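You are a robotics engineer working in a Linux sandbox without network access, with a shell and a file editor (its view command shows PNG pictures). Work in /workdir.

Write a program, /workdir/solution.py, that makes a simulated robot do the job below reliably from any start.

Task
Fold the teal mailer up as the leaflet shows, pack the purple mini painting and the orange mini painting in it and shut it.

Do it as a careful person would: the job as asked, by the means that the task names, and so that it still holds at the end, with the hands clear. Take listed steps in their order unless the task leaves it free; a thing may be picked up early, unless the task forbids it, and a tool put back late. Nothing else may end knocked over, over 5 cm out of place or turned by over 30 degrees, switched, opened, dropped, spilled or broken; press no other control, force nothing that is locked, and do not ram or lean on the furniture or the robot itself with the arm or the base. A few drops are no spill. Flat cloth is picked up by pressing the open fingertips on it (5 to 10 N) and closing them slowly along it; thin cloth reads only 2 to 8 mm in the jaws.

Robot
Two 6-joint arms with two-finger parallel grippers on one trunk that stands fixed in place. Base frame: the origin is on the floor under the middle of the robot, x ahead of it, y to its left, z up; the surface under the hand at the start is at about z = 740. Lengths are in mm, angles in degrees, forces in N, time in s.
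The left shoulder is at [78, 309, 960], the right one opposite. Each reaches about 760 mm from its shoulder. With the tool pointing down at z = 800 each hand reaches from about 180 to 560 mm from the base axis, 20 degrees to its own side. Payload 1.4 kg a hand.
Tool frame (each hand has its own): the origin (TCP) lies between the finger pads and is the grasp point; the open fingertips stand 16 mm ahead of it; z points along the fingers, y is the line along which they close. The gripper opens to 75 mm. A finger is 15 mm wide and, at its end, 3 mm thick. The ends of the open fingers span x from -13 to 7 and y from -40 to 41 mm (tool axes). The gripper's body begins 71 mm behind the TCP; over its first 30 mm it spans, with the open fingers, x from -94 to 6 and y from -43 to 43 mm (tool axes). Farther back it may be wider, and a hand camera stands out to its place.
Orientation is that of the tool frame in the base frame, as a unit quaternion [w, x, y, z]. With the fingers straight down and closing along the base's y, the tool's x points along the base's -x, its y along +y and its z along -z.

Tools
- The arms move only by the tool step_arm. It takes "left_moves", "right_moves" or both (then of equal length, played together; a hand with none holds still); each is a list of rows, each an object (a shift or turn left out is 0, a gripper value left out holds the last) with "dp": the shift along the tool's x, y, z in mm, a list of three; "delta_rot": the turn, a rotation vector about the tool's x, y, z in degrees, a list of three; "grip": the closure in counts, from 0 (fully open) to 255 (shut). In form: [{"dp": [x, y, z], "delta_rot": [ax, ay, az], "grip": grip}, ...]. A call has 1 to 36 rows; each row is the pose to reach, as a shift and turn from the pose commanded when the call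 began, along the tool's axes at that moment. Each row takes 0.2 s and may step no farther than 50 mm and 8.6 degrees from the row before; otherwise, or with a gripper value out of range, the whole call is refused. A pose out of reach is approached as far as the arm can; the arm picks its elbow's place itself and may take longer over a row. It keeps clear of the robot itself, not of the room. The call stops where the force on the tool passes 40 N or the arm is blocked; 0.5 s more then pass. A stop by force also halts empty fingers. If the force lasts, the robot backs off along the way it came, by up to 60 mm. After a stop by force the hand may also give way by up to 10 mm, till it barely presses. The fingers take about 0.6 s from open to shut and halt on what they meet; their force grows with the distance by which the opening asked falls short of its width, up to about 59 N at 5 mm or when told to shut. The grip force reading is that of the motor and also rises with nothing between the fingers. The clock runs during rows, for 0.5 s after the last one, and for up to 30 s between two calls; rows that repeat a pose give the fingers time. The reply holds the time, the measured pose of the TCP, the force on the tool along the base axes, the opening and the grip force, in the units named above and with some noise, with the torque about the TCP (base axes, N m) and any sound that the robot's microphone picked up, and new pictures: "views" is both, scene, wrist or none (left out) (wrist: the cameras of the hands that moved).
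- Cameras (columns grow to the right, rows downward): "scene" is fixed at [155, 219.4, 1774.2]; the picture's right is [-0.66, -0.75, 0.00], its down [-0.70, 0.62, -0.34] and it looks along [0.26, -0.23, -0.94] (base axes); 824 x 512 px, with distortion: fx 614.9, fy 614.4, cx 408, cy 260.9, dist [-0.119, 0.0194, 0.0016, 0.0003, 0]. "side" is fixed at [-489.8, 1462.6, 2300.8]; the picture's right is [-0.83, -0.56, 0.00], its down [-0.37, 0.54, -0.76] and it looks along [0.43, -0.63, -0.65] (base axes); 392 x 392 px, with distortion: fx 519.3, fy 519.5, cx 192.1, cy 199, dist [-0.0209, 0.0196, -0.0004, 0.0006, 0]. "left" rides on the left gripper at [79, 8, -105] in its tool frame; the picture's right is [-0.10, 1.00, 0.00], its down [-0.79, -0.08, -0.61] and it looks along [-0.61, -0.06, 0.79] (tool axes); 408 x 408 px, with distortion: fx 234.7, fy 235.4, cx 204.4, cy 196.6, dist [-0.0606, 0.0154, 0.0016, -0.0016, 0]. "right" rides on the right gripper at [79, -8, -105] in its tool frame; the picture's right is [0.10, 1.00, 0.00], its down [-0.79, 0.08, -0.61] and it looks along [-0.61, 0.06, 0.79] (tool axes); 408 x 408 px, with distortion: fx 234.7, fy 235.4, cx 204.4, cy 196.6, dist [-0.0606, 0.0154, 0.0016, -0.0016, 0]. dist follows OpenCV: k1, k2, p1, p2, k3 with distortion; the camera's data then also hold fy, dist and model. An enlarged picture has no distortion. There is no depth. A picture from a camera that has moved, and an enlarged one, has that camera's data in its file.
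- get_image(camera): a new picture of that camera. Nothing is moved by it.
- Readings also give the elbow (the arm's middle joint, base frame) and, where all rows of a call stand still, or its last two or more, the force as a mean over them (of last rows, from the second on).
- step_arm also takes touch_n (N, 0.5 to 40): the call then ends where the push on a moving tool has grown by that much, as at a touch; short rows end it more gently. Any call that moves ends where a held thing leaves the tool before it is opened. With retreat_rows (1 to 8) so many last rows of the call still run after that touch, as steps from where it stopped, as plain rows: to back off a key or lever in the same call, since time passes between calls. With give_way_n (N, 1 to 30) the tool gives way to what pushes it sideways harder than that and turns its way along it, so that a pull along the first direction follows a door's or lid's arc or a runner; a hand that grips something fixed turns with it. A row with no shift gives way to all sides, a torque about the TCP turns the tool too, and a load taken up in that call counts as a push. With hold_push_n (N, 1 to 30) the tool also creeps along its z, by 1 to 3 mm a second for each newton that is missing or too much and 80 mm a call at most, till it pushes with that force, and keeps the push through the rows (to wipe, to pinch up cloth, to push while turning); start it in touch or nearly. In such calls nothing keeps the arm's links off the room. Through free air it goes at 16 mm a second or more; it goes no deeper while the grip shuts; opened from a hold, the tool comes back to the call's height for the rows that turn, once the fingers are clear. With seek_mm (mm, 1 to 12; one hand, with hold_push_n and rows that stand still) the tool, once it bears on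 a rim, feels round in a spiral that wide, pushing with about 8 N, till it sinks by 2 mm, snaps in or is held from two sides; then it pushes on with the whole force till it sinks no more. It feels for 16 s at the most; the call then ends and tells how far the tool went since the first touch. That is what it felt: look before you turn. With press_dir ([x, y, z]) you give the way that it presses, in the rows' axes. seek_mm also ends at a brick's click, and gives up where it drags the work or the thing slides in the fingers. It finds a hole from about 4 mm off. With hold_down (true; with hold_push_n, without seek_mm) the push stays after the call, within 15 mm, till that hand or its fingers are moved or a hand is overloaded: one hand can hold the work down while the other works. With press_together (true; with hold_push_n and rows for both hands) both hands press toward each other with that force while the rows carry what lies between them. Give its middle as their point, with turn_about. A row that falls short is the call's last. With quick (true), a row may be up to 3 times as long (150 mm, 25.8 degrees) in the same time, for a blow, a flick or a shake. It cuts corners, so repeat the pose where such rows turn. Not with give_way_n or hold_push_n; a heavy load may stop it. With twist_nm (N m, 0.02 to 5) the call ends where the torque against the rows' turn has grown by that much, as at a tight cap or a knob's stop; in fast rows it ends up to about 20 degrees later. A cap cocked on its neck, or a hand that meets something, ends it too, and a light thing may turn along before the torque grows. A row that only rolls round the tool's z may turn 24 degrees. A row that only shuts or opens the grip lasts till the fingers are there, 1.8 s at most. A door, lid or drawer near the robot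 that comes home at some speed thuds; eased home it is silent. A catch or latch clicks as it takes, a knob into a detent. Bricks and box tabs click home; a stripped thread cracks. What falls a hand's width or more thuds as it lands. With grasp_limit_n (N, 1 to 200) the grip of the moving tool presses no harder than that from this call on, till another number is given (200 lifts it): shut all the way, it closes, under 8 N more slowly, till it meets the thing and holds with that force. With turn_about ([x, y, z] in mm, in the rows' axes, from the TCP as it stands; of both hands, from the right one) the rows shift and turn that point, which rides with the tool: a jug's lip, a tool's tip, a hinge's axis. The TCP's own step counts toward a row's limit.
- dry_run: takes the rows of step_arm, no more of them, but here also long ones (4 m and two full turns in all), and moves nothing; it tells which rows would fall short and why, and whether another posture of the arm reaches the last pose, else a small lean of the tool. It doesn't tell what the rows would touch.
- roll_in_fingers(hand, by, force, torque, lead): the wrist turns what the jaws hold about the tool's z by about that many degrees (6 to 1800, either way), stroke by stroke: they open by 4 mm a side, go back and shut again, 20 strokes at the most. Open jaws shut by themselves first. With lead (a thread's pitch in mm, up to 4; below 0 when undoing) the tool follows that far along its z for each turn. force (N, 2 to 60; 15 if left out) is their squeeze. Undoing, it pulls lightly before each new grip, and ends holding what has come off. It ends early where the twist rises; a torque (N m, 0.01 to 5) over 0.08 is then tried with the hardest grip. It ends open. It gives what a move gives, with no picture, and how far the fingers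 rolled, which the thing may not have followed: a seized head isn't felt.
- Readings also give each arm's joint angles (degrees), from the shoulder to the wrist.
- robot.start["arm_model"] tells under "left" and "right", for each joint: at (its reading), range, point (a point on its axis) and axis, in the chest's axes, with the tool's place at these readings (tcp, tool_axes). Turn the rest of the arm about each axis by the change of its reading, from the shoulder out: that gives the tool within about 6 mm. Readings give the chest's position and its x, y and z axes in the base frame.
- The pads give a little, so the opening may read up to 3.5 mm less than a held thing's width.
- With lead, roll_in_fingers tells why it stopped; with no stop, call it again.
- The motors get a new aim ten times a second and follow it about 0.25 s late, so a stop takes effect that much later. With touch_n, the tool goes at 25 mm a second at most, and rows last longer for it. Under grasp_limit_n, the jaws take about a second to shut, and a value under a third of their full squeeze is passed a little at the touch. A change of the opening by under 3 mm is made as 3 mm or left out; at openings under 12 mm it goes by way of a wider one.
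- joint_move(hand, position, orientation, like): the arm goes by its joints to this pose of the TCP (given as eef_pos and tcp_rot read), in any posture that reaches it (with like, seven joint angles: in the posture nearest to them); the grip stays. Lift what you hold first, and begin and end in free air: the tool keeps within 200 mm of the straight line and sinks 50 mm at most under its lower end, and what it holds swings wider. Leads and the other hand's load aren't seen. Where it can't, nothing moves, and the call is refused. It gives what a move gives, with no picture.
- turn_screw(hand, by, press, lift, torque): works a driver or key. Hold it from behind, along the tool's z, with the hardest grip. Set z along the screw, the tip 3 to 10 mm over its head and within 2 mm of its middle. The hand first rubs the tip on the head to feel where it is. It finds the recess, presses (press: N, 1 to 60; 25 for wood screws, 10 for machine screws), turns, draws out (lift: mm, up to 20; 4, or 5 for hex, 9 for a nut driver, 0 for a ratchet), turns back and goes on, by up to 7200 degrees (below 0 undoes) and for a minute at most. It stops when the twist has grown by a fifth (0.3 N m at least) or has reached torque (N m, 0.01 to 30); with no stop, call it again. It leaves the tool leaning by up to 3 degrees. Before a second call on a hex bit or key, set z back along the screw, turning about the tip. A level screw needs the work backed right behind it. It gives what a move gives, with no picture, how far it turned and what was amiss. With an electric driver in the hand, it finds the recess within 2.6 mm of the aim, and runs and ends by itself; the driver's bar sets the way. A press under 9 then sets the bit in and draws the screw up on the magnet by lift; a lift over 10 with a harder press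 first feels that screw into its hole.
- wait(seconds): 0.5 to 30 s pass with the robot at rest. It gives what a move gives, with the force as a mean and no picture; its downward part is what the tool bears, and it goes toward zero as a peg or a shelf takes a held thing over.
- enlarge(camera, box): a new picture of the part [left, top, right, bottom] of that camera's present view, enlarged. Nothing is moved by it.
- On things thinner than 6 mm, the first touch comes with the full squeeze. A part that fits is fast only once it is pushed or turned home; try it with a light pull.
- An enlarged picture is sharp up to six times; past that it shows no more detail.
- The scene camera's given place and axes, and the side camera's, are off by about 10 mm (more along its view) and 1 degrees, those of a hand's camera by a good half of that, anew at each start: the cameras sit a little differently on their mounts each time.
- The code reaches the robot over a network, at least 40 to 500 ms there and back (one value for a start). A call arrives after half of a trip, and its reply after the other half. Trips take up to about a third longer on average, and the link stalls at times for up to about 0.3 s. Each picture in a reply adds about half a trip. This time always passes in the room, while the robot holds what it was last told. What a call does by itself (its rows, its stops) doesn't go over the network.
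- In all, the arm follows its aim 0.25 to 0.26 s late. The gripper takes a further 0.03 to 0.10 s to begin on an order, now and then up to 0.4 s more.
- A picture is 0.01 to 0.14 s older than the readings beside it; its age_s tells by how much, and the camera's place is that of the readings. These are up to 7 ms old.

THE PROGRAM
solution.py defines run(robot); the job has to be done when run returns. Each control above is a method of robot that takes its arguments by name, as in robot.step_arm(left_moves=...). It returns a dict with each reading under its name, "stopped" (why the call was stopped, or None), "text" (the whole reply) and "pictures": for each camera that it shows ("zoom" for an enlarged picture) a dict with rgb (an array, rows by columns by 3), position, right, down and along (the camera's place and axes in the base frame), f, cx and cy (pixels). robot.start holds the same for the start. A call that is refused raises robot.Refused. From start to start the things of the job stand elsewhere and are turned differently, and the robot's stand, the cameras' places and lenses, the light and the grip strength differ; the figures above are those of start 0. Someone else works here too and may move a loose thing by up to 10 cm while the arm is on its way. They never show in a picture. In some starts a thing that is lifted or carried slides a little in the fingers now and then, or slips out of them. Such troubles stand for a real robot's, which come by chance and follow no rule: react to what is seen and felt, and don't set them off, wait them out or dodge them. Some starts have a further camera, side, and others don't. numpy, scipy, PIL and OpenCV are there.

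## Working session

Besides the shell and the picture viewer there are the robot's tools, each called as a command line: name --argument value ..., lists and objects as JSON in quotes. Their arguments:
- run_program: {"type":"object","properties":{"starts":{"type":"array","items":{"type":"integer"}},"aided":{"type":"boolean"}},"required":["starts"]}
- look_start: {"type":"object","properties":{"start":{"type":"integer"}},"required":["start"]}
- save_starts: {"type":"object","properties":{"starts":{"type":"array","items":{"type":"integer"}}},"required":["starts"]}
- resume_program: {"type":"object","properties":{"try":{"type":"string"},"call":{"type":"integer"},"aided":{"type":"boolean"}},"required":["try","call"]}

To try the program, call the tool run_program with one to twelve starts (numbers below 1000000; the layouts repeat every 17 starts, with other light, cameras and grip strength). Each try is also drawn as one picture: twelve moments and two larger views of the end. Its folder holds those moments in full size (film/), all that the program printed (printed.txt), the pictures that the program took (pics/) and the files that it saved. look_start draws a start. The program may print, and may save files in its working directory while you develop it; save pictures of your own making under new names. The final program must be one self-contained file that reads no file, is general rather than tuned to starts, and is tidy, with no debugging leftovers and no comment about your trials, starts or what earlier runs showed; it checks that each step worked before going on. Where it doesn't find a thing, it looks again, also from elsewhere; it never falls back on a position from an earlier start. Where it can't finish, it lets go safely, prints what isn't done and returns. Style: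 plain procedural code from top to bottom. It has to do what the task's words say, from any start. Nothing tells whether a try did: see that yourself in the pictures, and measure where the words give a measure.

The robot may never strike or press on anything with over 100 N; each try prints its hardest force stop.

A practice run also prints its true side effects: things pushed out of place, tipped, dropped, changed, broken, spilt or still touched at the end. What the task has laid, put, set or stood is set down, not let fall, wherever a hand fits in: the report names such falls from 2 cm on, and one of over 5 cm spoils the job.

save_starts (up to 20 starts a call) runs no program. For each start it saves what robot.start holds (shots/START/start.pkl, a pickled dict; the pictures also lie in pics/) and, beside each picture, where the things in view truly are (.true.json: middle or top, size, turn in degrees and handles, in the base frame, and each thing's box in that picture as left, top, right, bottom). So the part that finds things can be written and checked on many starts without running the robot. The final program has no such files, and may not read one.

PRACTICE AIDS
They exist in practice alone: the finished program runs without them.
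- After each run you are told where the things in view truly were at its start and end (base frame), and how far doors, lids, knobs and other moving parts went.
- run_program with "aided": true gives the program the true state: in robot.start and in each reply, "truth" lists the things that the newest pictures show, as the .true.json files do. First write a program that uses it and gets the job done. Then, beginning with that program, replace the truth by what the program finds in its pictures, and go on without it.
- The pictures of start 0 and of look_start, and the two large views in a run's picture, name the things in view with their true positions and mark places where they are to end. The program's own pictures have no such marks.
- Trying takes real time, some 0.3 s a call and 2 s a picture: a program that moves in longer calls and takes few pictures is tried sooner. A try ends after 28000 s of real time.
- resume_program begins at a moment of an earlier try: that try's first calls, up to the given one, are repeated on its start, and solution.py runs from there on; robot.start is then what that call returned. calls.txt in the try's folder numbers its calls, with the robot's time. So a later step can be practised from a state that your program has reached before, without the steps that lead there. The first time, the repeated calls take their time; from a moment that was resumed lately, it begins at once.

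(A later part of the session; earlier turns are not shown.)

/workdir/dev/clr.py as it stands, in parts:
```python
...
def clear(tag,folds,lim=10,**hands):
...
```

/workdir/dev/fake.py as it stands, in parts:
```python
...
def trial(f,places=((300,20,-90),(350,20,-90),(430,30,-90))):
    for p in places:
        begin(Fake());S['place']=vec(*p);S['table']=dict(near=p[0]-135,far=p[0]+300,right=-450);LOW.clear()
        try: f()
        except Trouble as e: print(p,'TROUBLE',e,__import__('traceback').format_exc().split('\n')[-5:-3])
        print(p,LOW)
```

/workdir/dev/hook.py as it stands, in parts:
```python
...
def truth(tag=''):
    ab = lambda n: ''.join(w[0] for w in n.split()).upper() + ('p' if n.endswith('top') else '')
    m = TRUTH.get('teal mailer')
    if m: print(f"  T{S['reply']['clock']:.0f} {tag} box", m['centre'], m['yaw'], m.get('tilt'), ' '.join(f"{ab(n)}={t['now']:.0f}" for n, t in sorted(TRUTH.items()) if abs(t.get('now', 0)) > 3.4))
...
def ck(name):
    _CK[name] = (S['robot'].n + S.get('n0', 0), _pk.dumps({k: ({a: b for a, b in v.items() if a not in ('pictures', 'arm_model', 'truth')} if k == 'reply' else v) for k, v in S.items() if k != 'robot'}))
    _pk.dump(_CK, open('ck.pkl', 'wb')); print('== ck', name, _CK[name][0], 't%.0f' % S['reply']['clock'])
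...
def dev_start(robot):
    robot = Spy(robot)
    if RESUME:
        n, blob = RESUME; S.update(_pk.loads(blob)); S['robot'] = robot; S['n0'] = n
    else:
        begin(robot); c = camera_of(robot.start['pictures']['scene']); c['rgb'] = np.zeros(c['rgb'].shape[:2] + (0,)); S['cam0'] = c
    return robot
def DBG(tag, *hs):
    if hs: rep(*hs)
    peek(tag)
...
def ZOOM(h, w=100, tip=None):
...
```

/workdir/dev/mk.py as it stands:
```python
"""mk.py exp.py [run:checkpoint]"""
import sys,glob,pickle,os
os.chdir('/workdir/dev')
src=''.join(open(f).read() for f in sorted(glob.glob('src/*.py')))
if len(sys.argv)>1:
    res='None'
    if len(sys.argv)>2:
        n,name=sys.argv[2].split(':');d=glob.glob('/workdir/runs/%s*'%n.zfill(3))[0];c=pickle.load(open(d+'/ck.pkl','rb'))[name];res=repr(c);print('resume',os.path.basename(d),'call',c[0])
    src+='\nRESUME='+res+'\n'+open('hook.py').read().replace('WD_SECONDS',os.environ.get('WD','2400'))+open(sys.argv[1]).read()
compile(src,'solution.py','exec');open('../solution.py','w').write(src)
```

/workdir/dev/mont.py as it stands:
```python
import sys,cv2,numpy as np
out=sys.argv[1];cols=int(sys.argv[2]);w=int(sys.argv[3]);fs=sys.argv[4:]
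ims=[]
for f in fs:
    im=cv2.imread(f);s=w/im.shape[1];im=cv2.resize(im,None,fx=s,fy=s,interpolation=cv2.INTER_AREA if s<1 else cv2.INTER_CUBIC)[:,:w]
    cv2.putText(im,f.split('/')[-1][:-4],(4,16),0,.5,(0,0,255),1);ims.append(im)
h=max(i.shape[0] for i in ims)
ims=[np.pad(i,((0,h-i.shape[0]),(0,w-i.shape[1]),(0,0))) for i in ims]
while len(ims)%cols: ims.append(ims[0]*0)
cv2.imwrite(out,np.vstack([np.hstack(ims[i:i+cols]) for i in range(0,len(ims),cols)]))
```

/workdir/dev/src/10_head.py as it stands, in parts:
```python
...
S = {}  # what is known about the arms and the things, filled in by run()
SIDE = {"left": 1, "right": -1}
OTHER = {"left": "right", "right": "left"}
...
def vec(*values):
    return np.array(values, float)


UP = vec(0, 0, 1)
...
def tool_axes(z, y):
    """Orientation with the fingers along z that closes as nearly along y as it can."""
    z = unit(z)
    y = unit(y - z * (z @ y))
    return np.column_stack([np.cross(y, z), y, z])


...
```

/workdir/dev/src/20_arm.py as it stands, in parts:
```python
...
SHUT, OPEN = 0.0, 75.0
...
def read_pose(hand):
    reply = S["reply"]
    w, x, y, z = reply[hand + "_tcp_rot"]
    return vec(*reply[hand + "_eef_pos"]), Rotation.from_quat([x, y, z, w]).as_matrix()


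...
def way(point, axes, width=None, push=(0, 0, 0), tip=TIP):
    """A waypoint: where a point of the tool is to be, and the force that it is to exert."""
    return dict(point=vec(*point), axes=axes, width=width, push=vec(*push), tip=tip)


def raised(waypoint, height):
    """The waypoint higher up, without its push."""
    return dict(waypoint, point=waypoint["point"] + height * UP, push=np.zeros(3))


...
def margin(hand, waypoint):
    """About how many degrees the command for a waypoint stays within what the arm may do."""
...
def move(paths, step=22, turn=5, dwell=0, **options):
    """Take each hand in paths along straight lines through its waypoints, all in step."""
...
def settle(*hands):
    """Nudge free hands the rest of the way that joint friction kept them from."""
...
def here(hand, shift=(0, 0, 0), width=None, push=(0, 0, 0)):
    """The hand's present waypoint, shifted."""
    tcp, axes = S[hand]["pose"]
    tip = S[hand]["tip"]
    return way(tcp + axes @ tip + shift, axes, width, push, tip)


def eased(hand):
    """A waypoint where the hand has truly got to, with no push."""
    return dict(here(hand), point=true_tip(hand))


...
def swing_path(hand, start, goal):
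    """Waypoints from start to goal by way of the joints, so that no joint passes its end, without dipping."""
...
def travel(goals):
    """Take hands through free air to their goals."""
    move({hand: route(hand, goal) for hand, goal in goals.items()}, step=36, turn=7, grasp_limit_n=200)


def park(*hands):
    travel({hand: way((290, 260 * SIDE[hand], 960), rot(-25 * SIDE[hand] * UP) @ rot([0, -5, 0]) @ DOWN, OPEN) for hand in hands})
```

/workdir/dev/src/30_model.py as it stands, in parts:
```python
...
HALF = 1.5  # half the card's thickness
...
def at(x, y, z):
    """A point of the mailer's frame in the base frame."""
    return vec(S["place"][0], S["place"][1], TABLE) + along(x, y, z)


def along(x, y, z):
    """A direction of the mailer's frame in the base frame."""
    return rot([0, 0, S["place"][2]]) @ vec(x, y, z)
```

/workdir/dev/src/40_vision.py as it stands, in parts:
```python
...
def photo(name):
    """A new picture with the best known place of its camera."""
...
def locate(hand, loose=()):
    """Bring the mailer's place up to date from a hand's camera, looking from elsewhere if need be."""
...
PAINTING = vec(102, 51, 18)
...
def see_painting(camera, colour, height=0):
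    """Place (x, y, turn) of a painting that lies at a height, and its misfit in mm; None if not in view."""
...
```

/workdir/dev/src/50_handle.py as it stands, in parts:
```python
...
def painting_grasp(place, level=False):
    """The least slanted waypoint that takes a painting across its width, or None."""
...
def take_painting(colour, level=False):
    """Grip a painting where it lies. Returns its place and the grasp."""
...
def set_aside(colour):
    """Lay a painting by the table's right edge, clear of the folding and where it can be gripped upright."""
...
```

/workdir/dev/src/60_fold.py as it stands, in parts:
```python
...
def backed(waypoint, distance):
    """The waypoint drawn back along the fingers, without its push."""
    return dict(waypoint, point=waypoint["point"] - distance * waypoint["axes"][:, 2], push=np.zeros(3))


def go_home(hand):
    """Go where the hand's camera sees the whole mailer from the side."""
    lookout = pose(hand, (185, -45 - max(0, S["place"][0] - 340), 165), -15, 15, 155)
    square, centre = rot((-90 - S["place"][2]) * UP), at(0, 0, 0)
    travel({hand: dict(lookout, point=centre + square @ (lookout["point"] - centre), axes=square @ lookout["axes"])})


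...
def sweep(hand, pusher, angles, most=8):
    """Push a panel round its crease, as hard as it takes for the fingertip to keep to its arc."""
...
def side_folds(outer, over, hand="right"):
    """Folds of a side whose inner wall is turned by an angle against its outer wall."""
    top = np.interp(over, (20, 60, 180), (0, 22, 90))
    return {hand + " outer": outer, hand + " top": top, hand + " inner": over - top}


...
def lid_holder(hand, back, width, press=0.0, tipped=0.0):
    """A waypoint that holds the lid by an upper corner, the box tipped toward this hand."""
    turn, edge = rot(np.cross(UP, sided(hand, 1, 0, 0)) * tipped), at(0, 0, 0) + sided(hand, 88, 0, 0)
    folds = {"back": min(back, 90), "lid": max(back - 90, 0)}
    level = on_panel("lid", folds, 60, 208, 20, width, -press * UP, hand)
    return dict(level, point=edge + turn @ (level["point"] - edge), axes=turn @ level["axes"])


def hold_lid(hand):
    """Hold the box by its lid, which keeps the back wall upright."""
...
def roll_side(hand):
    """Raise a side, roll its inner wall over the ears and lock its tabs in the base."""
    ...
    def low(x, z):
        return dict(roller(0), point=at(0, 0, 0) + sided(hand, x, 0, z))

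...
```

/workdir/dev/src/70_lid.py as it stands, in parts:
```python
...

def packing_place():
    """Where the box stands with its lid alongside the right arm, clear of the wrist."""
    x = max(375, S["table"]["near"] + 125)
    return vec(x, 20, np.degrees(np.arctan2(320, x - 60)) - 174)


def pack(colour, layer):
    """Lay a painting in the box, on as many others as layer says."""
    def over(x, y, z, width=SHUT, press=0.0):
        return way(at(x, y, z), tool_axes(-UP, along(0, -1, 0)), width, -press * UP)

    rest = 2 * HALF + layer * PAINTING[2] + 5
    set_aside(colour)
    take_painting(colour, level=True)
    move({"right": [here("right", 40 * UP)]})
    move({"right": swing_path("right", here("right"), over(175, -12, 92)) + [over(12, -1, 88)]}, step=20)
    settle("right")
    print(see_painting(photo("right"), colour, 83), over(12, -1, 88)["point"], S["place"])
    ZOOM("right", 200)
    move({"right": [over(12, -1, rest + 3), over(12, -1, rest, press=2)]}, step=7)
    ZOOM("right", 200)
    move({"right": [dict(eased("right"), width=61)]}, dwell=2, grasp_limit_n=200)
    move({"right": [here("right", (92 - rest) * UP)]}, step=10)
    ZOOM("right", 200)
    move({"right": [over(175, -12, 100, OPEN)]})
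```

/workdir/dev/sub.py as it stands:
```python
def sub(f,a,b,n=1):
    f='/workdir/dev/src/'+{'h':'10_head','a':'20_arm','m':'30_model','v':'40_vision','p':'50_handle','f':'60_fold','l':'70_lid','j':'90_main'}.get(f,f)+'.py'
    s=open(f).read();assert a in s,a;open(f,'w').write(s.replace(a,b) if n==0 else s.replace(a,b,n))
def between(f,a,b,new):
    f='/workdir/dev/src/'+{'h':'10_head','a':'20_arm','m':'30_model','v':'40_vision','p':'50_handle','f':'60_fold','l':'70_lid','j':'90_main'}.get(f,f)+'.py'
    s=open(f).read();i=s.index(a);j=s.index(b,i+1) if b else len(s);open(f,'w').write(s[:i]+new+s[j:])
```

```bash
cd /workdir/dev; cat > x1.py <<'E'
def run(robot):
    dev_start(robot)
    S["folds"].update(side_folds(90,180,"right"), front=88, back=90)
    park('right'); go_home('left'); locate('left',['front','back']); print(S['place'],S['folds']); ZOOM('left',200); ck('pre2')
    roll_side('left'); ck('side2')
    park('left'); go_home('right'); locate('right',['lid']); print(S['place'],S['folds']); ZOOM('right',200); ck('side2b')
E
cat > fk.py <<'E'
from fake import *
import time
clr.rep=clr.truth=clr.peek=clr.ck=lambda *a:None
def full(): return {'front':82,'back':81,**{f'{h} {e} ear':88 for h in SIDE for e in ('front','back')}}
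def f():
    S['folds']=full()
    for h in SIDE: S[h]['pose']=read_pose(h)
    park('right');go_home('left')
    for h in ('left',): roll_side(h);park(h);go_home(OTHER[h])
t=time.time();trial(f,((360,0,-90),(364,20,-91),(376,40,-90)));print(time.time()-t)
E
python3 fk.py; python3 mk.py x1.py 61:side1
```

```text
(360, 0, -90) {}
(364, 20, -91) {}
(376, 40, -90) {}
1.0915215015411377
resume 061_start11 call 489
```

resume_program --try "061_start11" --call 489 --aided true

```text
start 11: the program ran to its end; ended at 957 s after 57 calls; force stops 0; side effects: none; picture: runs/062_start11/film.png
truly, at the start (base frame, mm): teal mailer middle [405.0, 61.0, 741.0], turned -70.0 degrees; purple mini painting middle [314.0, -186.0, 749.0], turned -115.0 degrees; teal mailer inside top [409.0, 62.0, 743.0], turned -70.0 degrees; orange mini painting middle [477.0, -279.0, 749.0], turned 2.0 degrees; teal mailer left front ear middle [285.0, 134.0, 741.0], turned to -0.0 degrees (shut 90.0, open 0.0); teal mailer front wall middle [323.0, 30.0, 741.0], turned to 0.0 degrees (shut 90.0, open 0.0); teal mailer left outer wall middle [363.0, 173.0, 741.0], turned to -0.0 degrees (shut 90.0, open 0.0); teal mailer left wall top middle [351.0, 206.0, 741.0], turned to 0.0 degrees (shut 90.0, open 0.0); teal mailer right front ear middle [362.0, -72.0, 741.0], turned to -0.0 degrees (shut 90.0, open 0.0); teal mailer left inner wall middle [339.0, 238.0, 741.0], turned to 0.0 degrees (shut 90.0, open 0.0); teal mailer right inner wall middle [471.0, -117.0, 741.0], turned to 0.0 degrees (shut 90.0, open 0.0); teal mailer left back ear middle [448.0, 194.0, 741.0], turned to 0.0 degrees (shut 90.0, open 0.0); teal mailer right wall top middle [459.0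, -84.0, 741.0], turned to 0.0 degrees (shut 90.0, open 0.0); teal mailer back wall middle [488.0, 91.0, 741.0], turned to -0.0 degrees (shut 90.0, open 0.0); teal mailer right outer wall middle [447.0, -52.0, 741.0], turned to -0.0 degrees (shut 90.0, open 0.0); teal mailer right back ear middle [524.0, -12.0, 741.0], turned to 0.0 degrees (shut 90.0, open 0.0)
truly, at the end (base frame, mm): teal mailer middle [371.0, 8.0, 741.0], turned -93.0 degrees; purple mini painting middle [278.0, -337.0, 749.0], turned 179.0 degrees; teal mailer inside top [375.0, 7.0, 743.0], turned -93.0 degrees; orange mini painting middle [498.0, -341.0, 749.0], turned -1.0 degrees; teal mailer right lid wing middle [416.0, -95.0, 860.0], turned to 3.1 degrees (shut 90.0, open 0.0); teal mailer right wall top middle [366.0, -77.0, 805.0], turned to 80.5 degrees (shut 90.0, open 0.0); teal mailer right front ear middle [333.0, -75.0, 772.0], turned to 89.5 degrees (shut 90.0, open 0.0); teal mailer right outer wall middle [366.0, -81.0, 773.0], turned to 89.6 degrees (shut 90.0, open 0.0); teal mailer right inner wall middle [366.0, -74.0, 775.0], turned to 98.8 degrees (shut 90.0, open 0.0); teal mailer right back ear middle [397.0, -79.0, 771.0], turned to 89.5 degrees (shut 90.0, open 0.0); teal mailer left inner wall middle [379.0, 155.0, 819.0], turned to 30.6 degrees (shut 90.0, open 0.0); teal mailer tuck flap middle [420.0, 5.0, 942.0], turned to -0.8 degrees (shut 90.0, open 0.0); teal mailer lid middle [424.0, 5.0, 859.0], turned to 1.3 degrees (shut 90.0, open 0.0); teal mailer front wall middle [313.0, 11.0, 773.0], turned to 88.0 degrees (shut 90.0, open 0.0); teal mailer left lid wing middle [429.0, 105.0, 860.0], turned to -0.2 degrees (shut 90.0, open 0.0); teal mailer left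 wall top middle [379.0, 145.0, 786.0], turned to 3.6 degrees (shut 90.0, open 0.0)
truly, parts that move: teal mailer left front ear turns from 90 (shut) to 0 (open) degrees: -0 at the start, -0 to 90.5 on the way, 89.8 at the end; teal mailer front wall turns from 90 (shut) to 0 (open) degrees: 0 at the start, 0 to 88 on the way, 88 at the end; teal mailer left outer wall turns from 90 (shut) to 0 (open) degrees: -0 at the start, -0 to 79.7 on the way, 41.9 at the end; teal mailer left wall top turns from 90 (shut) to 0 (open) degrees: 0 at the start, -11.6 to 15 on the way, 3.6 at the end; teal mailer right front ear turns from 90 (shut) to 0 (open) degrees: -0 at the start, -0 to 90 on the way, 89.5 at the end; teal mailer left inner wall turns from 90 (shut) to 0 (open) degrees: 0 at the start, -13.6 to 60.8 on the way, 30.6 at the end; teal mailer right inner wall turns from 90 (shut) to 0 (open) degrees: 0 at the start, 0 to 106.6 on the way, 98.8 at the end; teal mailer left back ear turns from 90 (shut) to 0 (open) degrees: 0 at the start, 0 to 90.4 on the way, 90 at the end
[365.2  19.2 -89.5] {'right back ear': 90, 'back': np.float64(90.82418797328243), 'front': np.float64(89.00920217356057), 'right front ear': 90, 'left back ear': 90, 'left front ear': 90, 'right outer': 90, 'right top': np.float64(90.0), 'right inner': np.float64(90.0)}
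   t872 l [-184.7  -67.3  167.6] e[0.2 1.4 2.6] o0.0/35.6
== ck pre2 493 t872
   t893 r [ 77.5  49.9 153.4] e[-1.4 -0.5 -1.7] o2.4/29.2
  T893 tipped box [357.0, 5.0, 747.0] -91.0 3 BW=90 FW=88 LBE=90 LFE=90 RBE=90 RFE=90 RIW=99 ROW=90 RWTp=80
[46:F1.4 e-3,1,-2][58:F1.5 e-1,2,0][70:F1.7 e-1,-0,-0][82:F1.6 e0,-0,-0][93:F1.7 e-1,0,-2][105:F3.4 e-8,3,-7][105:F4.0 e-8,3,-7][117:F4.0 e-12,4,-12][129:F4.0 e-13,-1,-17][141:F4.0 e-12,-8,-19][152:F4.0 e-12,-14,-20][164:F3.4 e-14,-18,-25][176:F2.9 e-23,-19,-29][188:F1.9 e-35,-18,-33][200:F0.6 e-44,-16,-31][212:F0.0 e-51,-13,-29][224:F0.0 e-58,-8,-26][235:F0.0 e-65,-9,-20][247:F0.0 e-69,-9,-14][259:F0.0 e-70,-14,-9]   t925 l [-137.3  -24.5   15.3] e[-70.1 -14.4  -8.9] o25.1/0.1
  T925 rolled box [385.0, -21.0, 741.0] -81.0 0 BW=90 FW=88 LBE=90 LFE=90 LIW=28 LLW=-4 LOW=48 LWTp=15 L=8 RBE=90 RFE=90 RIW=99 RLW=12 ROW=90 RWTp=80
   t930 l [-145.4  -28.5    8.4] e[-60.4 -20.5 -12.6] o0.0/39.5
  T930 squeezed box [384.0, -21.0, 742.0] -81.0 0 BW=90 FW=88 LBE=90 LFE=90 LIW=60 LLW=-4 LOW=36 LWTp=15 L=8 RBE=90 RFE=90 RIW=99 RLW=12 ROW=90 RWTp=80
   t943 l [-167.1  -86.5   38.3] e[-22.6 -46.  -28.7] o0.0/38.8
  T943 pressed box [371.0, 7.0, 741.0] -93.0 0 BW=91 FW=88 LBE=90 LFE=90 LIW=31 LOW=42 LWTp=4 L=4 RBE=90 RFE=90 RIW=99 ROW=90 RWTp=80
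  T951 rest box [371.0, 8.0, 741.0] -93.0 0 BW=91 FW=88 LBE=90 LFE=90 LIW=31 LOW=42 LWTp=4 RBE=90 RFE=90 RIW=99 ROW=90 RWTp=80
== ck side2 542 t951
[378.1  13.  -92.4] {'right back ear': 90, 'back': 90, 'front': 88, 'right front ear': 90, 'left back ear': 90, 'left front ear': 90, 'right outer': 90, 'right top': np.float64(90.0), 'right inner': np.float64(90.0), 'left outer': 90, 'left top': np.float64(90.0), 'left inner': np.float64(90.0), 'lid': np.float64(2.7129539692756537)}
   t956 r [178.7 -71.6 168.6] e[-3.3  4.1  3.6] o0.0/35.9
== ck side2b 546 t956
```

View /workdir/runs/062_start11/film.png

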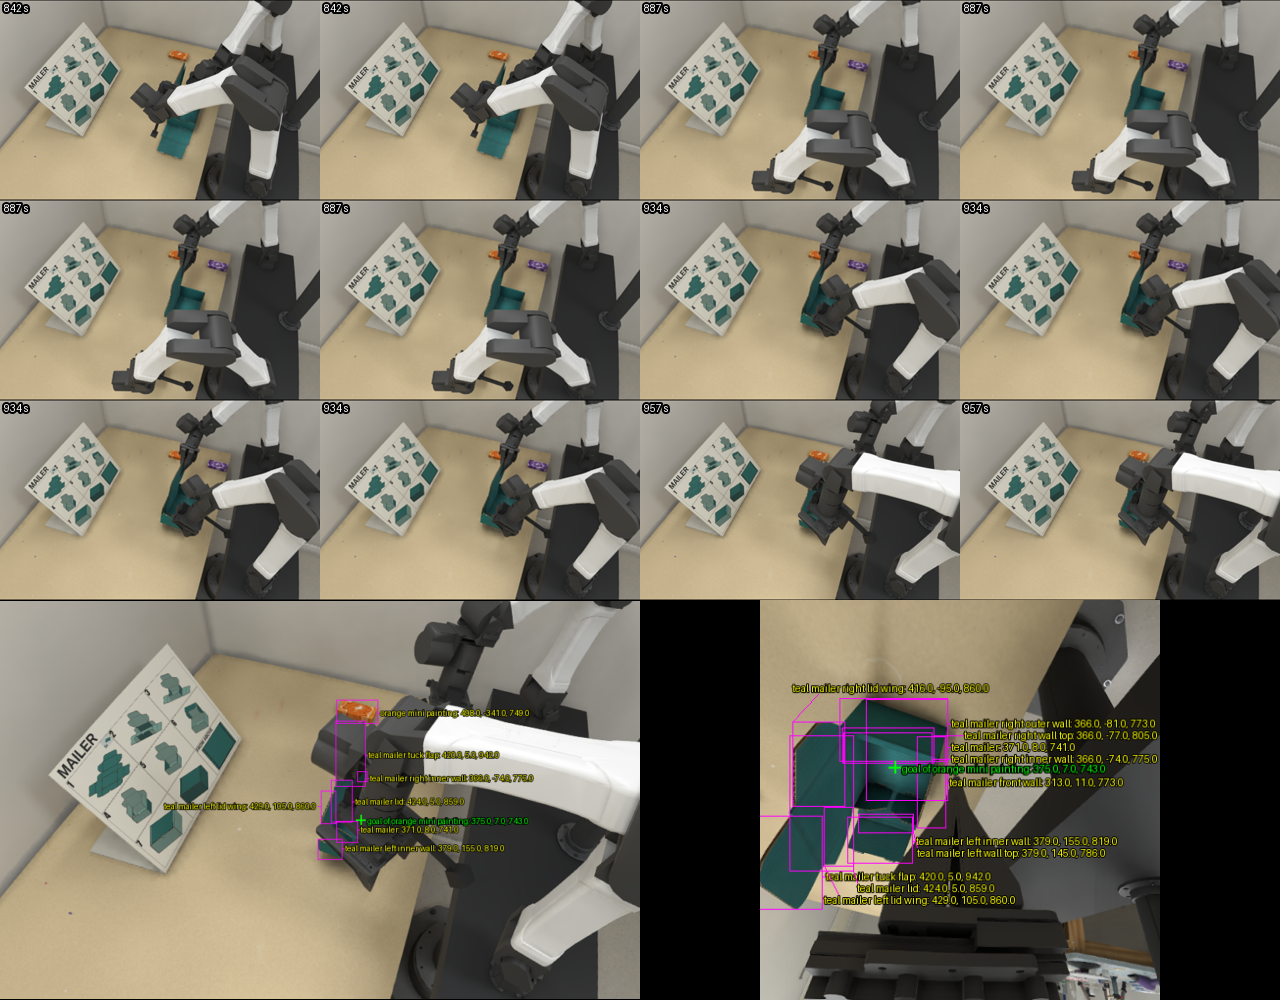

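```bash
cd /workdir/runs/062_start11; ls . pics film | head -60; cat calls.txt | tail -60 | cut -c1-120
```

```text
.:
calls.txt
ck.pkl
film
film.png
pics
printed.txt
solution.py
z01.png
z02.png

film:
00_842s.png
01_842s.png
02_887s.png
03_887s.png
04_887s.png
05_887s.png
06_934s.png
07_934s.png
08_934s.png
09_934s.png
10_957s.png
11_957s.png

pics:
564_zoom.json
564_zoom.png
567_left.json
567_left.png
568_zoom.json
568_zoom.png
578_zoom.json
578_zoom.png
602_zoom.json
602_zoom.png
614_zoom.json
614_zoom.png
619_zoom.json
619_zoom.png
622_right.json
622_right.png
623_zoom.json
623_zoom.png
487 863.6 s step_arm
488 865.2 s step_arm
489 865.4 s enlarge
490 868.7 s step_arm
491 871.5 s step_arm
492 871.7 s get_image
493 872.3 s enlarge
494 876.5 s step_arm
495 881.4 s step_arm
496 883.8 s step_arm
497 887.0 s step_arm
498 888.9 s step_arm
499 891.2 s step_arm
500 892.1 s step_arm
501 893.1 s step_arm
502 893.3 s enlarge
503 895.4 s step_arm
504 897.3 s step_arm
505 898.9 s step_arm
506 900.2 s step_arm
507 901.8 s step_arm
508 903.1 s step_arm
509 904.5 s step_arm
510 905.9 s step_arm
511 907.2 s step_arm
512 908.4 s step_arm
513 910.2 s step_arm
514 911.6 s step_arm
515 912.9 s step_arm
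516 914.6 s step_arm
517 915.8 s step_arm
518 916.9 s step_arm
519 918.1 s step_arm
520 919.3 s step_arm
521 920.5 s step_arm
522 921.6 s step_arm
523 922.8 s step_arm
524 923.9 s step_arm
525 925.1 s step_arm
526 925.3 s enlarge
527 927.8 s step_arm
528 930.0 s step_arm
529 931.7 s step_arm
530 934.1 s step_arm
531 935.4 s step_arm
532 936.4 s step_arm
533 937.4 s step_arm
534 938.4 s step_arm
535 940.7 s step_arm
536 943.1 s step_arm
537 943.3 s enlarge
538 946.6 s step_arm
539 947.8 s step_arm
540 949.7 s step_arm
541 951.3 s step_arm
542 951.5 s enlarge
543 953.8 s step_arm
544 956.4 s step_arm
545 956.6 s get_image
546 957.1 s enlarge
```

```bash
cd /workdir/runs; grep -h "\[.*:F" 05[6-9]*/printed.txt 06[01]*/printed.txt | cut -c1-600; cd 062_start11; python3 /workdir/dev/mont.py /tmp/m.png 3 520 z01.png pics/578_zoom.png pics/602_zoom.png pics/614_zoom.png pics/619_zoom.png z02.png
```

```text
[46:F0.6 e-2,-2,2][57:F0.2 e-3,-1,2][69:F0.2 e-0,-1,-1][80:F0.7 e2,-1,-1]   t816 r [154.6  -0.7  84.3] e[ 2.  -0.7 -1.3] o13.8/0.1
[92:F0.7 e-2,-0,2][103:F0.7 e-0,-1,0][115:F1.1 e0,-1,1][126:F1.7 e1,-1,1]   t822 r [ 86.4  -1.1 104.9] e[ 1.1 -1.1  0.8] o57.8/0.0
[138:F1.9 e2,-0,1][149:F2.0 e2,-1,-3][161:F2.2 e1,0,0][172:F2.7 e1,0,2]   t828 r [44.9  0.3 82.3] e[0.6 0.3 1.9] o54.8/0.0
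[184:F2.1 e2,1,4][195:F2.3 e1,2,1][207:F2.3 e1,3,1][218:F2.4 e1,3,2]   t832 r [47.8  3.3 48.8] e[1.2 3.3 1.8] o40.0/0.1
[230:F1.2 e0,3,4][241:F1.3 e1,3,4]  >> the right forearm leant on something, up to 6 N
[253:F1.3 e1,3,6]  >> the right forearm leant on something, up to 11 N
[264:F1.1 e-0,3,9]   t838 r [71.   2.7 34.5] e[-0.2  2.7  8.9] o17.3/9.7
[46:F0.8 e-2,-2,0][58:F0.6 e-1,-2,-0][70:F0.4 e-1,-2,-0][82:F0.3 e-1,-2,0][94:F0.2 e-0,1,1][106:F0.2 e0,1,0][118:F0.6 e0,0,2][130:F1.1 e1,-0,1][142:F1.5 e1,2,1][154:F1.3 e2,2,-2][166:F1.3 e1,2,0]   t826 r [53.5  2.4 83.2] e[0.8 2.4 0.1] o49.7/0.2
[178:F1.7 e3,2,2][190:F2.1 e1,3,3]   t829 r [46.3  2.7 70.8] e[1.2 2.7 2.6] o49.7/0.1
[201:F1.3 e1,4,3][213:F1.3 e1,5,1]   t831 r [45.7  4.8 51.8] e[1.2 4.8 1.4] o44.0/0.2
[224:F1.1 e1,5,3][236:F1.1 e1,5,4]   t834 r [52.4  5.1 36.7] e[0.7 5.1 3.9] o34.3/1.1
[247:F1.1 e1,5,6][259:F0.9 e2,5,9]   t837 r [67.8  5.2 28.3] e[1.5 5.2 9.4] o21.6/9.2
[85:F0.7 e-0,4,3][96:F0.8 e1,-0,0][107:F1.0 e-0,-2,-1][118:F0.9 e-3,-2,-1][129:F1.0 e-3,-3,-0][140:F1.2 e-3,-3,0]   t512 r [ 68.  -19.4  35.4] e[-2.  -3.2  0.7] o74.8/0.0
[46:F0.9 e-1,-2,0][58:F0.9 e-0,-1,-1][70:F1.2 e2,0,-2][82:F1.2 e0,2,0][94:F0.9 e-1,-0,-0][106:F1.3 e1,-2,-0][118:F2.1 e1,-2,2][130:F1.3 e2,-0,-8][142:F1.3 e5,1,-7][154:F1.4 e2,1,-1][166:F1.8 e-1,2,4]   t832 r [ 51.8 -12.7  87.2] e[-0.9  2.3  4. ] o58.6/0.1
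[178:F1.5 e-1,3,4][190:F1.4 e-1,3,2]   t834 r [ 45.8 -12.3  69.9] e[-0.7  2.7  1.5] o55.9/0.4
[201:F1.1 e-3,5,4][213:F1.2 e-2,4,3]   t837 r [ 44.5 -10.   54.7] e[-2.3  4.   2.9] o50.0/0.4
[224:F1.1 e-3,4,2][236:F1.3 e-4,4,4]   t840 r [50.3 -8.3 39.7] e[-3.6  3.8  3.5] o40.2/0.6
[247:F1.2 e-3,4,4][259:F1.4 e-3,3,3]   t842 r [64.1 -7.  26.9] e[-3.1  3.1  2.7] o26.2/0.3
[178:F1.5 e-1,3,4][190:F1.6 e-1,3,2][201:F1.3 e-1,3,0][213:F1.4 e-2,2,1][224:F1.4 e-0,1,1][236:F1.4 e-1,-0,-0][247:F1.5 e-0,-1,1][259:F1.7 e-2,-1,1]   t842 r [ 65.5 -10.8  25.3] e[-1.8 -0.8  1.1] o26.2/0.8
```

View /tmp/m.png

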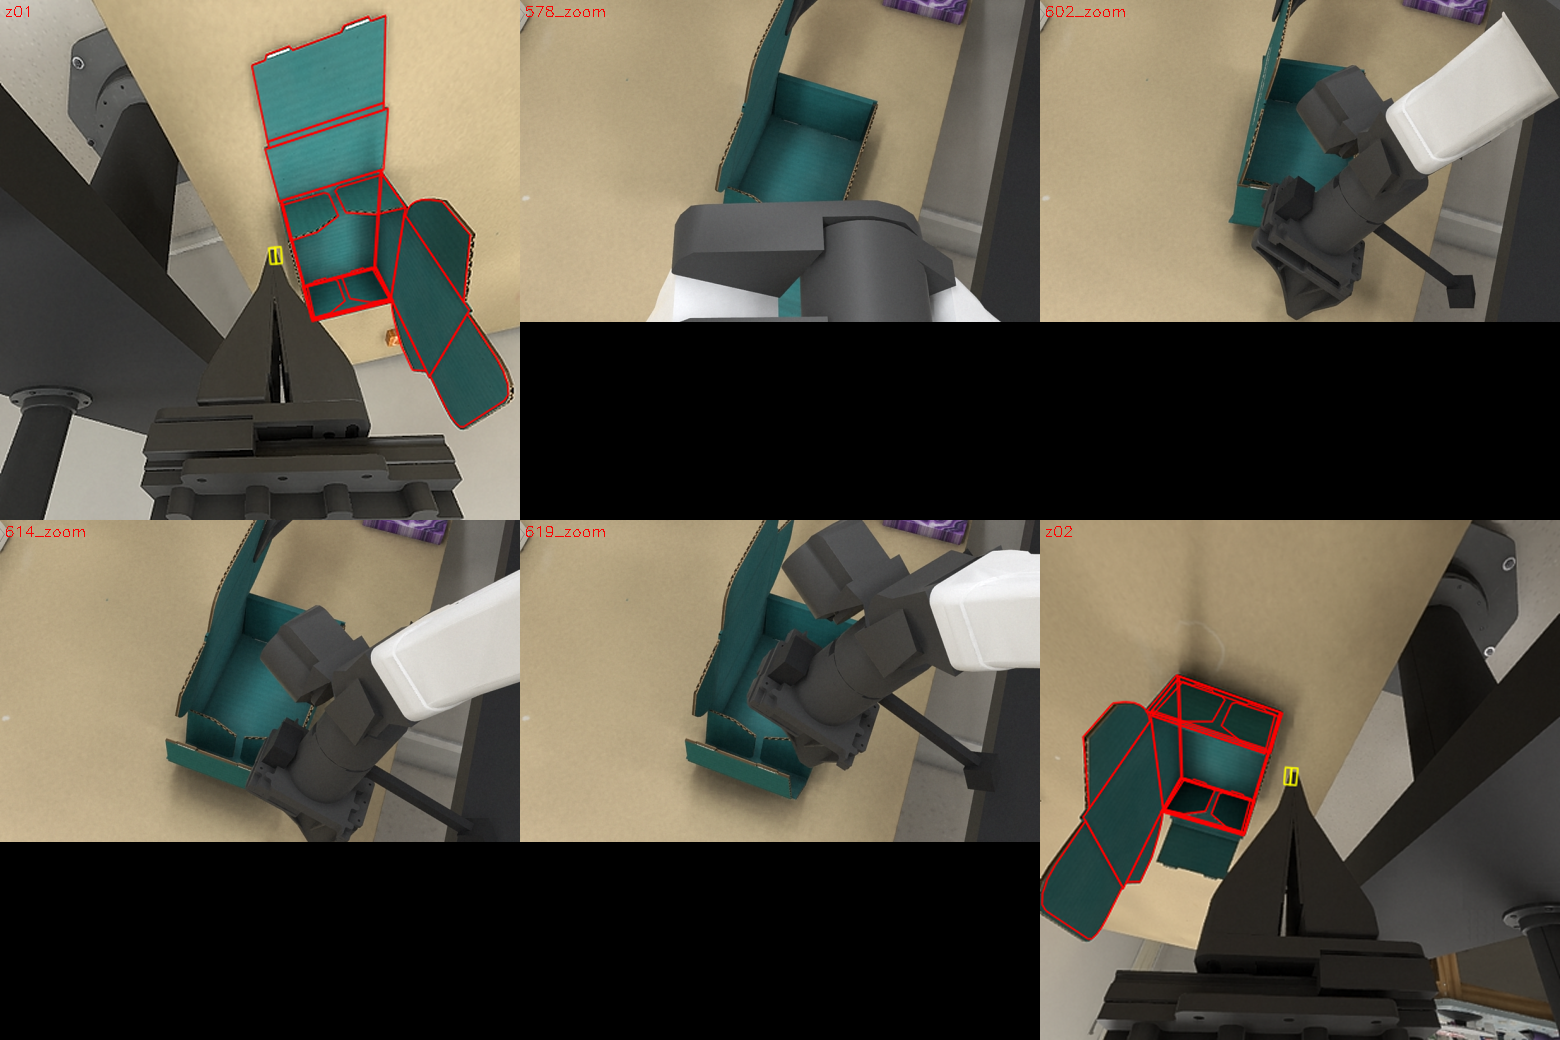

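```bash
cd /workdir/dev; python3 - <<'E'
from sub import *
between('f','def hold_lid(hand):','def seat_tabs','''def hold_lid(hand):
    """Hold the box by its lid, leaning back so far that a side can pass the lid's wing."""
    back = S["folds"]["back"]
    travel({hand: backed(lid_holder(hand, back, 50), 85)})
    move({hand: [lid_holder(hand, back, 50)]}, step=12)
    move({hand: [lid_holder(hand, back, SHUT)]}, dwell=4, grasp_limit_n=30)
    move({hand: [lid_holder(hand, 86, SHUT, 3)]}, step=5)
    S["folds"]["back"] = 86


''')
between('f','    move({hand: [low(238, 6)], holder','    DBG(\'rolled\'','''    move({hand: [low(238, 6)], holder: [lid_holder(holder, 86, SHUT, 0, 7)]}, step=8, turn=2)
    settle(hand)
    DBG('tipped', holder)
    move({hand: [low(203, 5)]}, step=6)
    move({hand: [roller(34, .5)], holder: [lid_holder(holder, 86, SHUT, 1)]}, step=5, turn=2)
    move({holder: [lid_holder(holder, 86, SHUT, 6)]})
    sweep(hand, roller, np.linspace(46, 152, 10), most=4)
    DBG('passed', hand)
    move({holder: [lid_holder(holder, 90 if holder + " outer" in S["folds"] else 94, SHUT, 6)]}, step=5)
    sweep(hand, roller, np.linspace(164, 259, 9), most=4)
''')
E
cat > x1.py <<'E'
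def run(robot):
    dev_start(robot)
    roll_side('left'); ck('side2')
    park('left'); go_home('right'); locate('right',['lid']); print(S['place'],S['folds']); ZOOM('right',200); ck('side2b')
E
python3 fk.py; python3 mk.py x1.py 62:pre2
```

```text
(360, 0, -90) {}
(364, 20, -91) {}
(376, 40, -90) {}
1.1585168838500977
resume 062_start11 call 493
```

resume_program --try "062_start11" --call 493 --aided true

```text
start 11: the program ran to its end; ended at 954 s after 54 calls; force stops 0; side effects: none; picture: runs/063_start11/film.png
truly, at the start (base frame, mm): teal mailer middle [405.0, 61.0, 741.0], turned -70.0 degrees; purple mini painting middle [314.0, -186.0, 749.0], turned -115.0 degrees; teal mailer inside top [409.0, 62.0, 743.0], turned -70.0 degrees; orange mini painting middle [477.0, -279.0, 749.0], turned 2.0 degrees; teal mailer left front ear middle [285.0, 134.0, 741.0], turned to -0.0 degrees (shut 90.0, open 0.0); teal mailer front wall middle [323.0, 30.0, 741.0], turned to 0.0 degrees (shut 90.0, open 0.0); teal mailer left outer wall middle [363.0, 173.0, 741.0], turned to -0.0 degrees (shut 90.0, open 0.0); teal mailer left wall top middle [351.0, 206.0, 741.0], turned to 0.0 degrees (shut 90.0, open 0.0); teal mailer right front ear middle [362.0, -72.0, 741.0], turned to -0.0 degrees (shut 90.0, open 0.0); teal mailer left inner wall middle [339.0, 238.0, 741.0], turned to 0.0 degrees (shut 90.0, open 0.0); teal mailer right inner wall middle [471.0, -117.0, 741.0], turned to 0.0 degrees (shut 90.0, open 0.0); teal mailer left back ear middle [448.0, 194.0, 741.0], turned to 0.0 degrees (shut 90.0, open 0.0); teal mailer right wall top middle [459.0, -84.0, 741.0], turned to 0.0 degrees (shut 90.0, open 0.0); teal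 mailer back wall middle [488.0, 91.0, 741.0], turned to -0.0 degrees (shut 90.0, open 0.0); teal mailer right outer wall middle [447.0, -52.0, 741.0], turned to -0.0 degrees (shut 90.0, open 0.0); teal mailer right back ear middle [524.0, -12.0, 741.0], turned to 0.0 degrees (shut 90.0, open 0.0)
truly, at the end (base frame, mm): teal mailer middle [359.0, 13.0, 741.0], turned -91.0 degrees; purple mini painting middle [278.0, -337.0, 749.0], turned 179.0 degrees; teal mailer inside top [363.0, 13.0, 743.0], turned -91.0 degrees; orange mini painting middle [498.0, -341.0, 749.0], turned -1.0 degrees; teal mailer right lid wing middle [413.0, -89.0, 860.0], turned to -2.8 degrees (shut 90.0, open 0.0); teal mailer right wall top middle [357.0, -72.0, 805.0], turned to 80.4 degrees (shut 90.0, open 0.0); teal mailer right front ear middle [325.0, -71.0, 772.0], turned to 89.5 degrees (shut 90.0, open 0.0); teal mailer right outer wall middle [357.0, -76.0, 773.0], turned to 89.6 degrees (shut 90.0, open 0.0); teal mailer right inner wall middle [357.0, -68.0, 775.0], turned to 98.8 degrees (shut 90.0, open 0.0); teal mailer tuck flap middle [414.0, 12.0, 942.0], turned to -0.8 degrees (shut 90.0, open 0.0); teal mailer left lid wing middle [417.0, 112.0, 860.0], turned to 0.1 degrees (shut 90.0, open 0.0); teal mailer lid middle [415.0, 12.0, 859.0], turned to 0.9 degrees (shut 90.0, open 0.0); teal mailer front wall middle [302.0, 14.0, 773.0], turned to 89.3 degrees (shut 90.0, open 0.0); teal mailer left wall top middle [361.0, 98.0, 805.0], turned to 81.9 degrees (shut 90.0, open 0.0); teal mailer left front ear middle [329.0, 99.0, 772.0], turned to 89.5 degrees (shut 90.0, open 0.0); teal mailer left outer wall middle [361.0, 101.0, 773.0], turned to 89.6 degrees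 (shut 90.0, open 0.0)
truly, parts that move: teal mailer left front ear turns from 90 (shut) to 0 (open) degrees: -0 at the start, -0 to 90.5 on the way, 89.5 at the end; teal mailer front wall turns from 90 (shut) to 0 (open) degrees: 0 at the start, 0 to 89.3 on the way, 89.3 at the end; teal mailer left outer wall turns from 90 (shut) to 0 (open) degrees: -0 at the start, -0 to 90.4 on the way, 89.6 at the end; teal mailer left wall top turns from 90 (shut) to 0 (open) degrees: 0 at the start, 0 to 98.6 on the way, 81.9 at the end; teal mailer right front ear turns from 90 (shut) to 0 (open) degrees: -0 at the start, -0 to 89.5 on the way, 89.5 at the end; teal mailer left inner wall turns from 90 (shut) to 0 (open) degrees: 0 at the start, 0 to 105.8 on the way, 97.4 at the end; teal mailer right inner wall turns from 90 (shut) to 0 (open) degrees: 0 at the start, 0 to 98.8 on the way, 98.8 at the end; teal mailer left back ear turns from 90 (shut) to 0 (open) degrees: 0 at the start, 0 to 90.4 on the way, 89.5 at the end
   t893 r [ 77.2  68.1 154.3] e[-1.6  1.  -0.6] o2.4/31.3
  T893 tipped box [360.0, 12.0, 755.0] -91.0 7 BW=90 FW=88 LBE=90 LFE=90 RBE=90 RFE=90 RIW=99 ROW=90 RWTp=80
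[46:F1.2 e-2,1,1][58:F1.5 e-2,2,2][70:F1.6 e-0,0,1][81:F2.2 e-3,1,-2][93:F2.6 e-2,0,-3][105:F3.0 e-2,-1,-3][117:F3.1 e-1,-2,-3][128:F3.1 e-3,-1,-6][140:F3.5 e-6,3,-6][152:F3.7 e-2,1,-1]   t912 l [-60.2 -13.9  90.6] e[-2.1  1.1 -1.1] o57.5/0.0
  T912 passed box [357.0, 11.0, 743.0] -90.0 1 BW=90 FW=88 LBE=90 LFE=90 LIW=10 LOW=90 LWTp=47 RBE=90 RFE=90 RIW=99 ROW=90 RWTp=80
[164:F1.8 e-3,2,2][176:F2.0 e-2,2,0][188:F2.2 e-1,2,1][200:F2.6 e-0,2,3][212:F2.3 e0,2,-0][223:F2.2 e-1,1,-0][235:F2.1 e-2,0,0][247:F1.7 e-4,-1,-3][259:F1.9 e2,-1,1]   t925 l [-65.7 -10.9  24.7] e[ 1.5 -0.8  0.5] o25.4/1.0
  T925 rolled box [359.0, 13.0, 741.0] -91.0 0 BW=90 FW=88 LBE=90 LFE=89 LIW=64 LOW=89 LWTp=98 RBE=90 RFE=90 RIW=99 ROW=90 RWTp=80
   t930 l [-86.4 -10.2  23.7] e[-1.4 -2.2  2.7] o9.5/23.3
  T930 squeezed box [360.0, 13.0, 742.0] -92.0 0 BW=90 FW=87 LBE=90 LFE=90 LIW=106 LOW=90 LWTp=74 RBE=90 RFE=90 RIW=99 ROW=90 RWTp=80
  >> heard: click, click
   t940 l [-84.7 -17.1  70.3] e[0.6 5.1 3.3] o0.0/39.5
  T940 pressed box [359.0, 13.0, 741.0] -91.0 0 BW=90 FW=89 LBE=90 LFE=90 LIW=97 LOW=90 LWTp=82 RBE=90 RFE=90 RIW=99 ROW=90 RWTp=80
  T947 rest box [359.0, 13.0, 741.0] -91.0 0 BW=90 FW=89 LBE=90 LFE=90 LIW=97 LOW=90 LWTp=82 RBE=90 RFE=90 RIW=99 ROW=90 RWTp=80
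== ck side2 543 t947
[366.9  18.7 -90.2] {'right back ear': 90, 'back': 90, 'front': 88, 'right front ear': 90, 'left back ear': 90, 'left front ear': 90, 'right outer': 90, 'right top': np.float64(90.0), 'right inner': np.float64(90.0), 'left outer': 90, 'left top': np.float64(90.0), 'left inner': np.float64(90.0), 'lid': np.float64(0.555696350246211)}
   t953 r [182.7 -67.7 168.4] e[-2.   3.5  3.4] o0.0/36.2
== ck side2b 547 t953
```

```bash
cd /workdir/dev; python3 - <<'E'
from sub import *
sub('f','np.linspace(46, 152, 10), most=4)','np.linspace(46, 152, 10), most=6)')
sub('f','np.linspace(164, 259, 9), most=4)','np.linspace(164, 259, 9), most=5)')
between('l','def packing_place',None,'''def packing_place():
    """Where the box stands with its lid alongside the right arm, clear of the wrist."""
    x = np.clip(S["table"]["near"] + 112, 375, 410)
    return vec(x, 20, np.degrees(np.arctan2(320, x - 60)) - 174)


def over_box(x, y, z, width=SHUT, press=0.0):
    return way(at(x, y, z), tool_axes(-UP, along(0, -1, 0)), width, -press * UP)


def pack(colour, layer):
    """Lay a painting in the box, on as many others as layer says."""
    rest = 2 * HALF + layer * PAINTING[2] + 5
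    set_aside(colour)
    take_painting(colour, level=True)
    move({"right": [here("right", 24 * UP)]})
    move({"right": swing_path("right", here("right"), over_box(240, -4, 45))}, step=20)
    move({"right": [over_box(160, -8, 88), over_box(14, -4, 88)]}, step=20)
    settle("right")
    print(see_painting(photo("right"), colour, 83), over_box(14, -4, 88)["point"], S["place"])
    ZOOM("right", 200)
    move({"right": [over_box(14, -4, rest + 3), over_box(14, -4, rest, press=2)]}, step=7)
    ZOOM("right", 200)
    move({"right": [dict(eased("right"), width=59)]}, dwell=2, grasp_limit_n=200)
    move({"right": [here("right", (88 - rest) * UP)]}, step=10)
    print(see_painting(photo("right"), colour, rest - 5))
    ZOOM("right", 200)
    move({"right": [over_box(160, -8, 92, 59), over_box(240, -4, 92, 59)]})
    truth('packed')
''')
E
cat > o1.py <<'E'
from clr import *
F={'front':89,'back':90,**{f'{h} {e} ear':90 for h in SIDE for e in ('front','back')},**side_folds(90,180,'left'),**side_folds(90,180,'right')}
for near in (150,298):
  S['table']=dict(near=near); S['place']=packing_place(); print(S['place'])
  for p in ((max(280,near+70),-335,0),(520,-335,0),(450,-400,40),(400,-380,-60)):
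    g=painting_grasp(vec(*p),True)
    if g is None: print(p,'no level');continue
    path=swing_path('right',raised(g,24),over_box(240,-4,45,50))
    print(p,[int(margin('right',w)) for w in path],[int(w['point'][0]) for w in path])
    for w in path[-3:]: clear('  ',F,lim=25,right=w)
  for a in ((200,-6,66),(160,-8,88),(90,-6,88),(14,-4,88),(14,-4,50),(14,-4,8)): clear(str(a),F,lim=25,right=over_box(*a,59))
E
python3 o1.py
```

```text
[ 375.   20. -129.]
(280, -335, 0) [14, 14, 15, 15, 15, 13, 7, 1] [281, 279, 275, 269, 260, 249, 236, 222]
   r m40 body/RW 23 cam/beam x161
   r m39 body/RW 20 cam/beam x154
   r m39 body/RW 20 cam/beam x146
(520, -335, 0) [25, 27, 30, 33, 36, 39, 42, 39, 31, 23, 12, 1] [509, 495, 477, 455, 431, 405, 376, 346, 315, 283, 252, 222]
   r m51 body/lid 21 body/RW 0 arm/flap 0
   r m46 fin/RW 0 body/RW 0 cam/beam x172 arm/flap 8
   r m39 body/RW 20 cam/beam x146
(450, -400, 40) [42, 44, 46, 46, 37, 26, 13, 1] [437, 418, 394, 364, 331, 296, 259, 222]
   r m51 fin/RW 8 body/RW 0 arm/flap 16
   r m45 fin/RW 0 body/RW 0 arm/lid 23 arm/flap 11
   r m39 body/RW 20 cam/beam x146
(400, -380, -60) [48, 46, 38, 31, 25, 21, 17, 11, 1] [391, 377, 360, 340, 318, 294, 270, 246, 222]
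   r m46 fin/RW 0 body/RW 0 cam/beam x175 arm/flap 20
   r m43 body/RW 9 cam/beam x158 arm/flap 20
   r m39 body/RW 20 cam/beam x146
(200, -6, 66) r m49 fin/RW 9 body/RW 18 cam/beam x170 arm/flap 20
(160, -8, 88) r m41 body/lid 20 body/flap 20 body/RW 20
(90, -6, 88) r m33 fin/lid 8 fin/RW 8 body/lid 18 body/flap 18 body/RW 18 arm/flap 22
(14, -4, 88) r m20 fin/lid 7 fin/LW 7 body/lid 16 body/flap 16 body/LW 16 arm/flap 21
(14, -4, 50) r m27 fin/lid 7 fin/LW 7 body/lid 16 body/LW 16 arm/flap 17
(14, -4, 8) r m33 fin/front 5 fin/lid 6 fin/LFE 9 fin/LBE 9 fin/LO 8 fin/LT 4 fin/LI 6 fin/LW 6 body/front 18 body/back 22 body/lid 16 body/LFE 18 body/LBE 19 body/LO 15 body/LT 14 body/LI 16 body/LW 16 arm/lid 17 arm/flap 17
[ 410.   20. -132.]
(368, -335, 0) [35, 33, 30, 26, 23, 19, 10] [359, 348, 332, 314, 294, 271, 247]
   r m51 fin/RW 5 body/RW 5 arm/flap 23
   r m48 body/RW 11 arm/flap 24
   r m45 body/RW 20 cam/beam x168
(520, -335, 0) [25, 27, 30, 33, 35, 38, 41, 43, 36, 29, 20, 10] [510, 497, 481, 462, 440, 416, 390, 363, 335, 305, 276, 247]
   r m49 body/RW 0 arm/flap 0
   r m52 fin/RW 0 body/RW 0 arm/flap 10
   r m45 body/RW 20 cam/beam x168
(450, -400, 40) [41, 43, 45, 47, 41, 32, 22, 10] [439, 423, 402, 377, 347, 316, 282, 247]
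   r m51 fin/RW 10 body/RW 0 arm/flap 16
   r m51 fin/RW 0 body/RW 1 arm/lid 24 arm/flap 14
   r m45 body/RW 20 cam/beam x168
(400, -380, -60) [48, 47, 41, 34, 29, 24, 21, 18, 10] [393, 382, 368, 351, 333, 312, 291, 269, 247]
   r m51 fin/RW 0 body/RW 0 arm/flap 22
   r m48 body/RW 11 arm/flap 23
   r m45 body/RW 20 cam/beam x168
(200, -6, 66) r m47 fin/RW 8 body/RW 18 arm/flap 20
(160, -8, 88) r m38 body/lid 20 body/flap 20 body/RW 20
(90, -6, 88) r m30 fin/lid 8 fin/RW 8 body/lid 18 body/flap 18 body/RW 18 arm/flap 22
(14, -4, 88) r m12 fin/lid 6 fin/LW 6 body/lid 16 body/flap 16 body/LW 16 arm/flap 20
(14, -4, 50) r m19 fin/lid 6 fin/LW 6 body/lid 16 body/LW 16 arm/flap 17
(14, -4, 8) r m26 fin/front 5 fin/lid 6 fin/LFE 9 fin/LBE 9 fin/LO 8 fin/LT 4 fin/LI 6 fin/LW 6 body/front 18 body/back 22 body/lid 16 body/LFE 18 body/LBE 19 body/LO 15 body/LT 14 body/LI 16 body/LW 16 arm/lid 17 arm/flap 17
```

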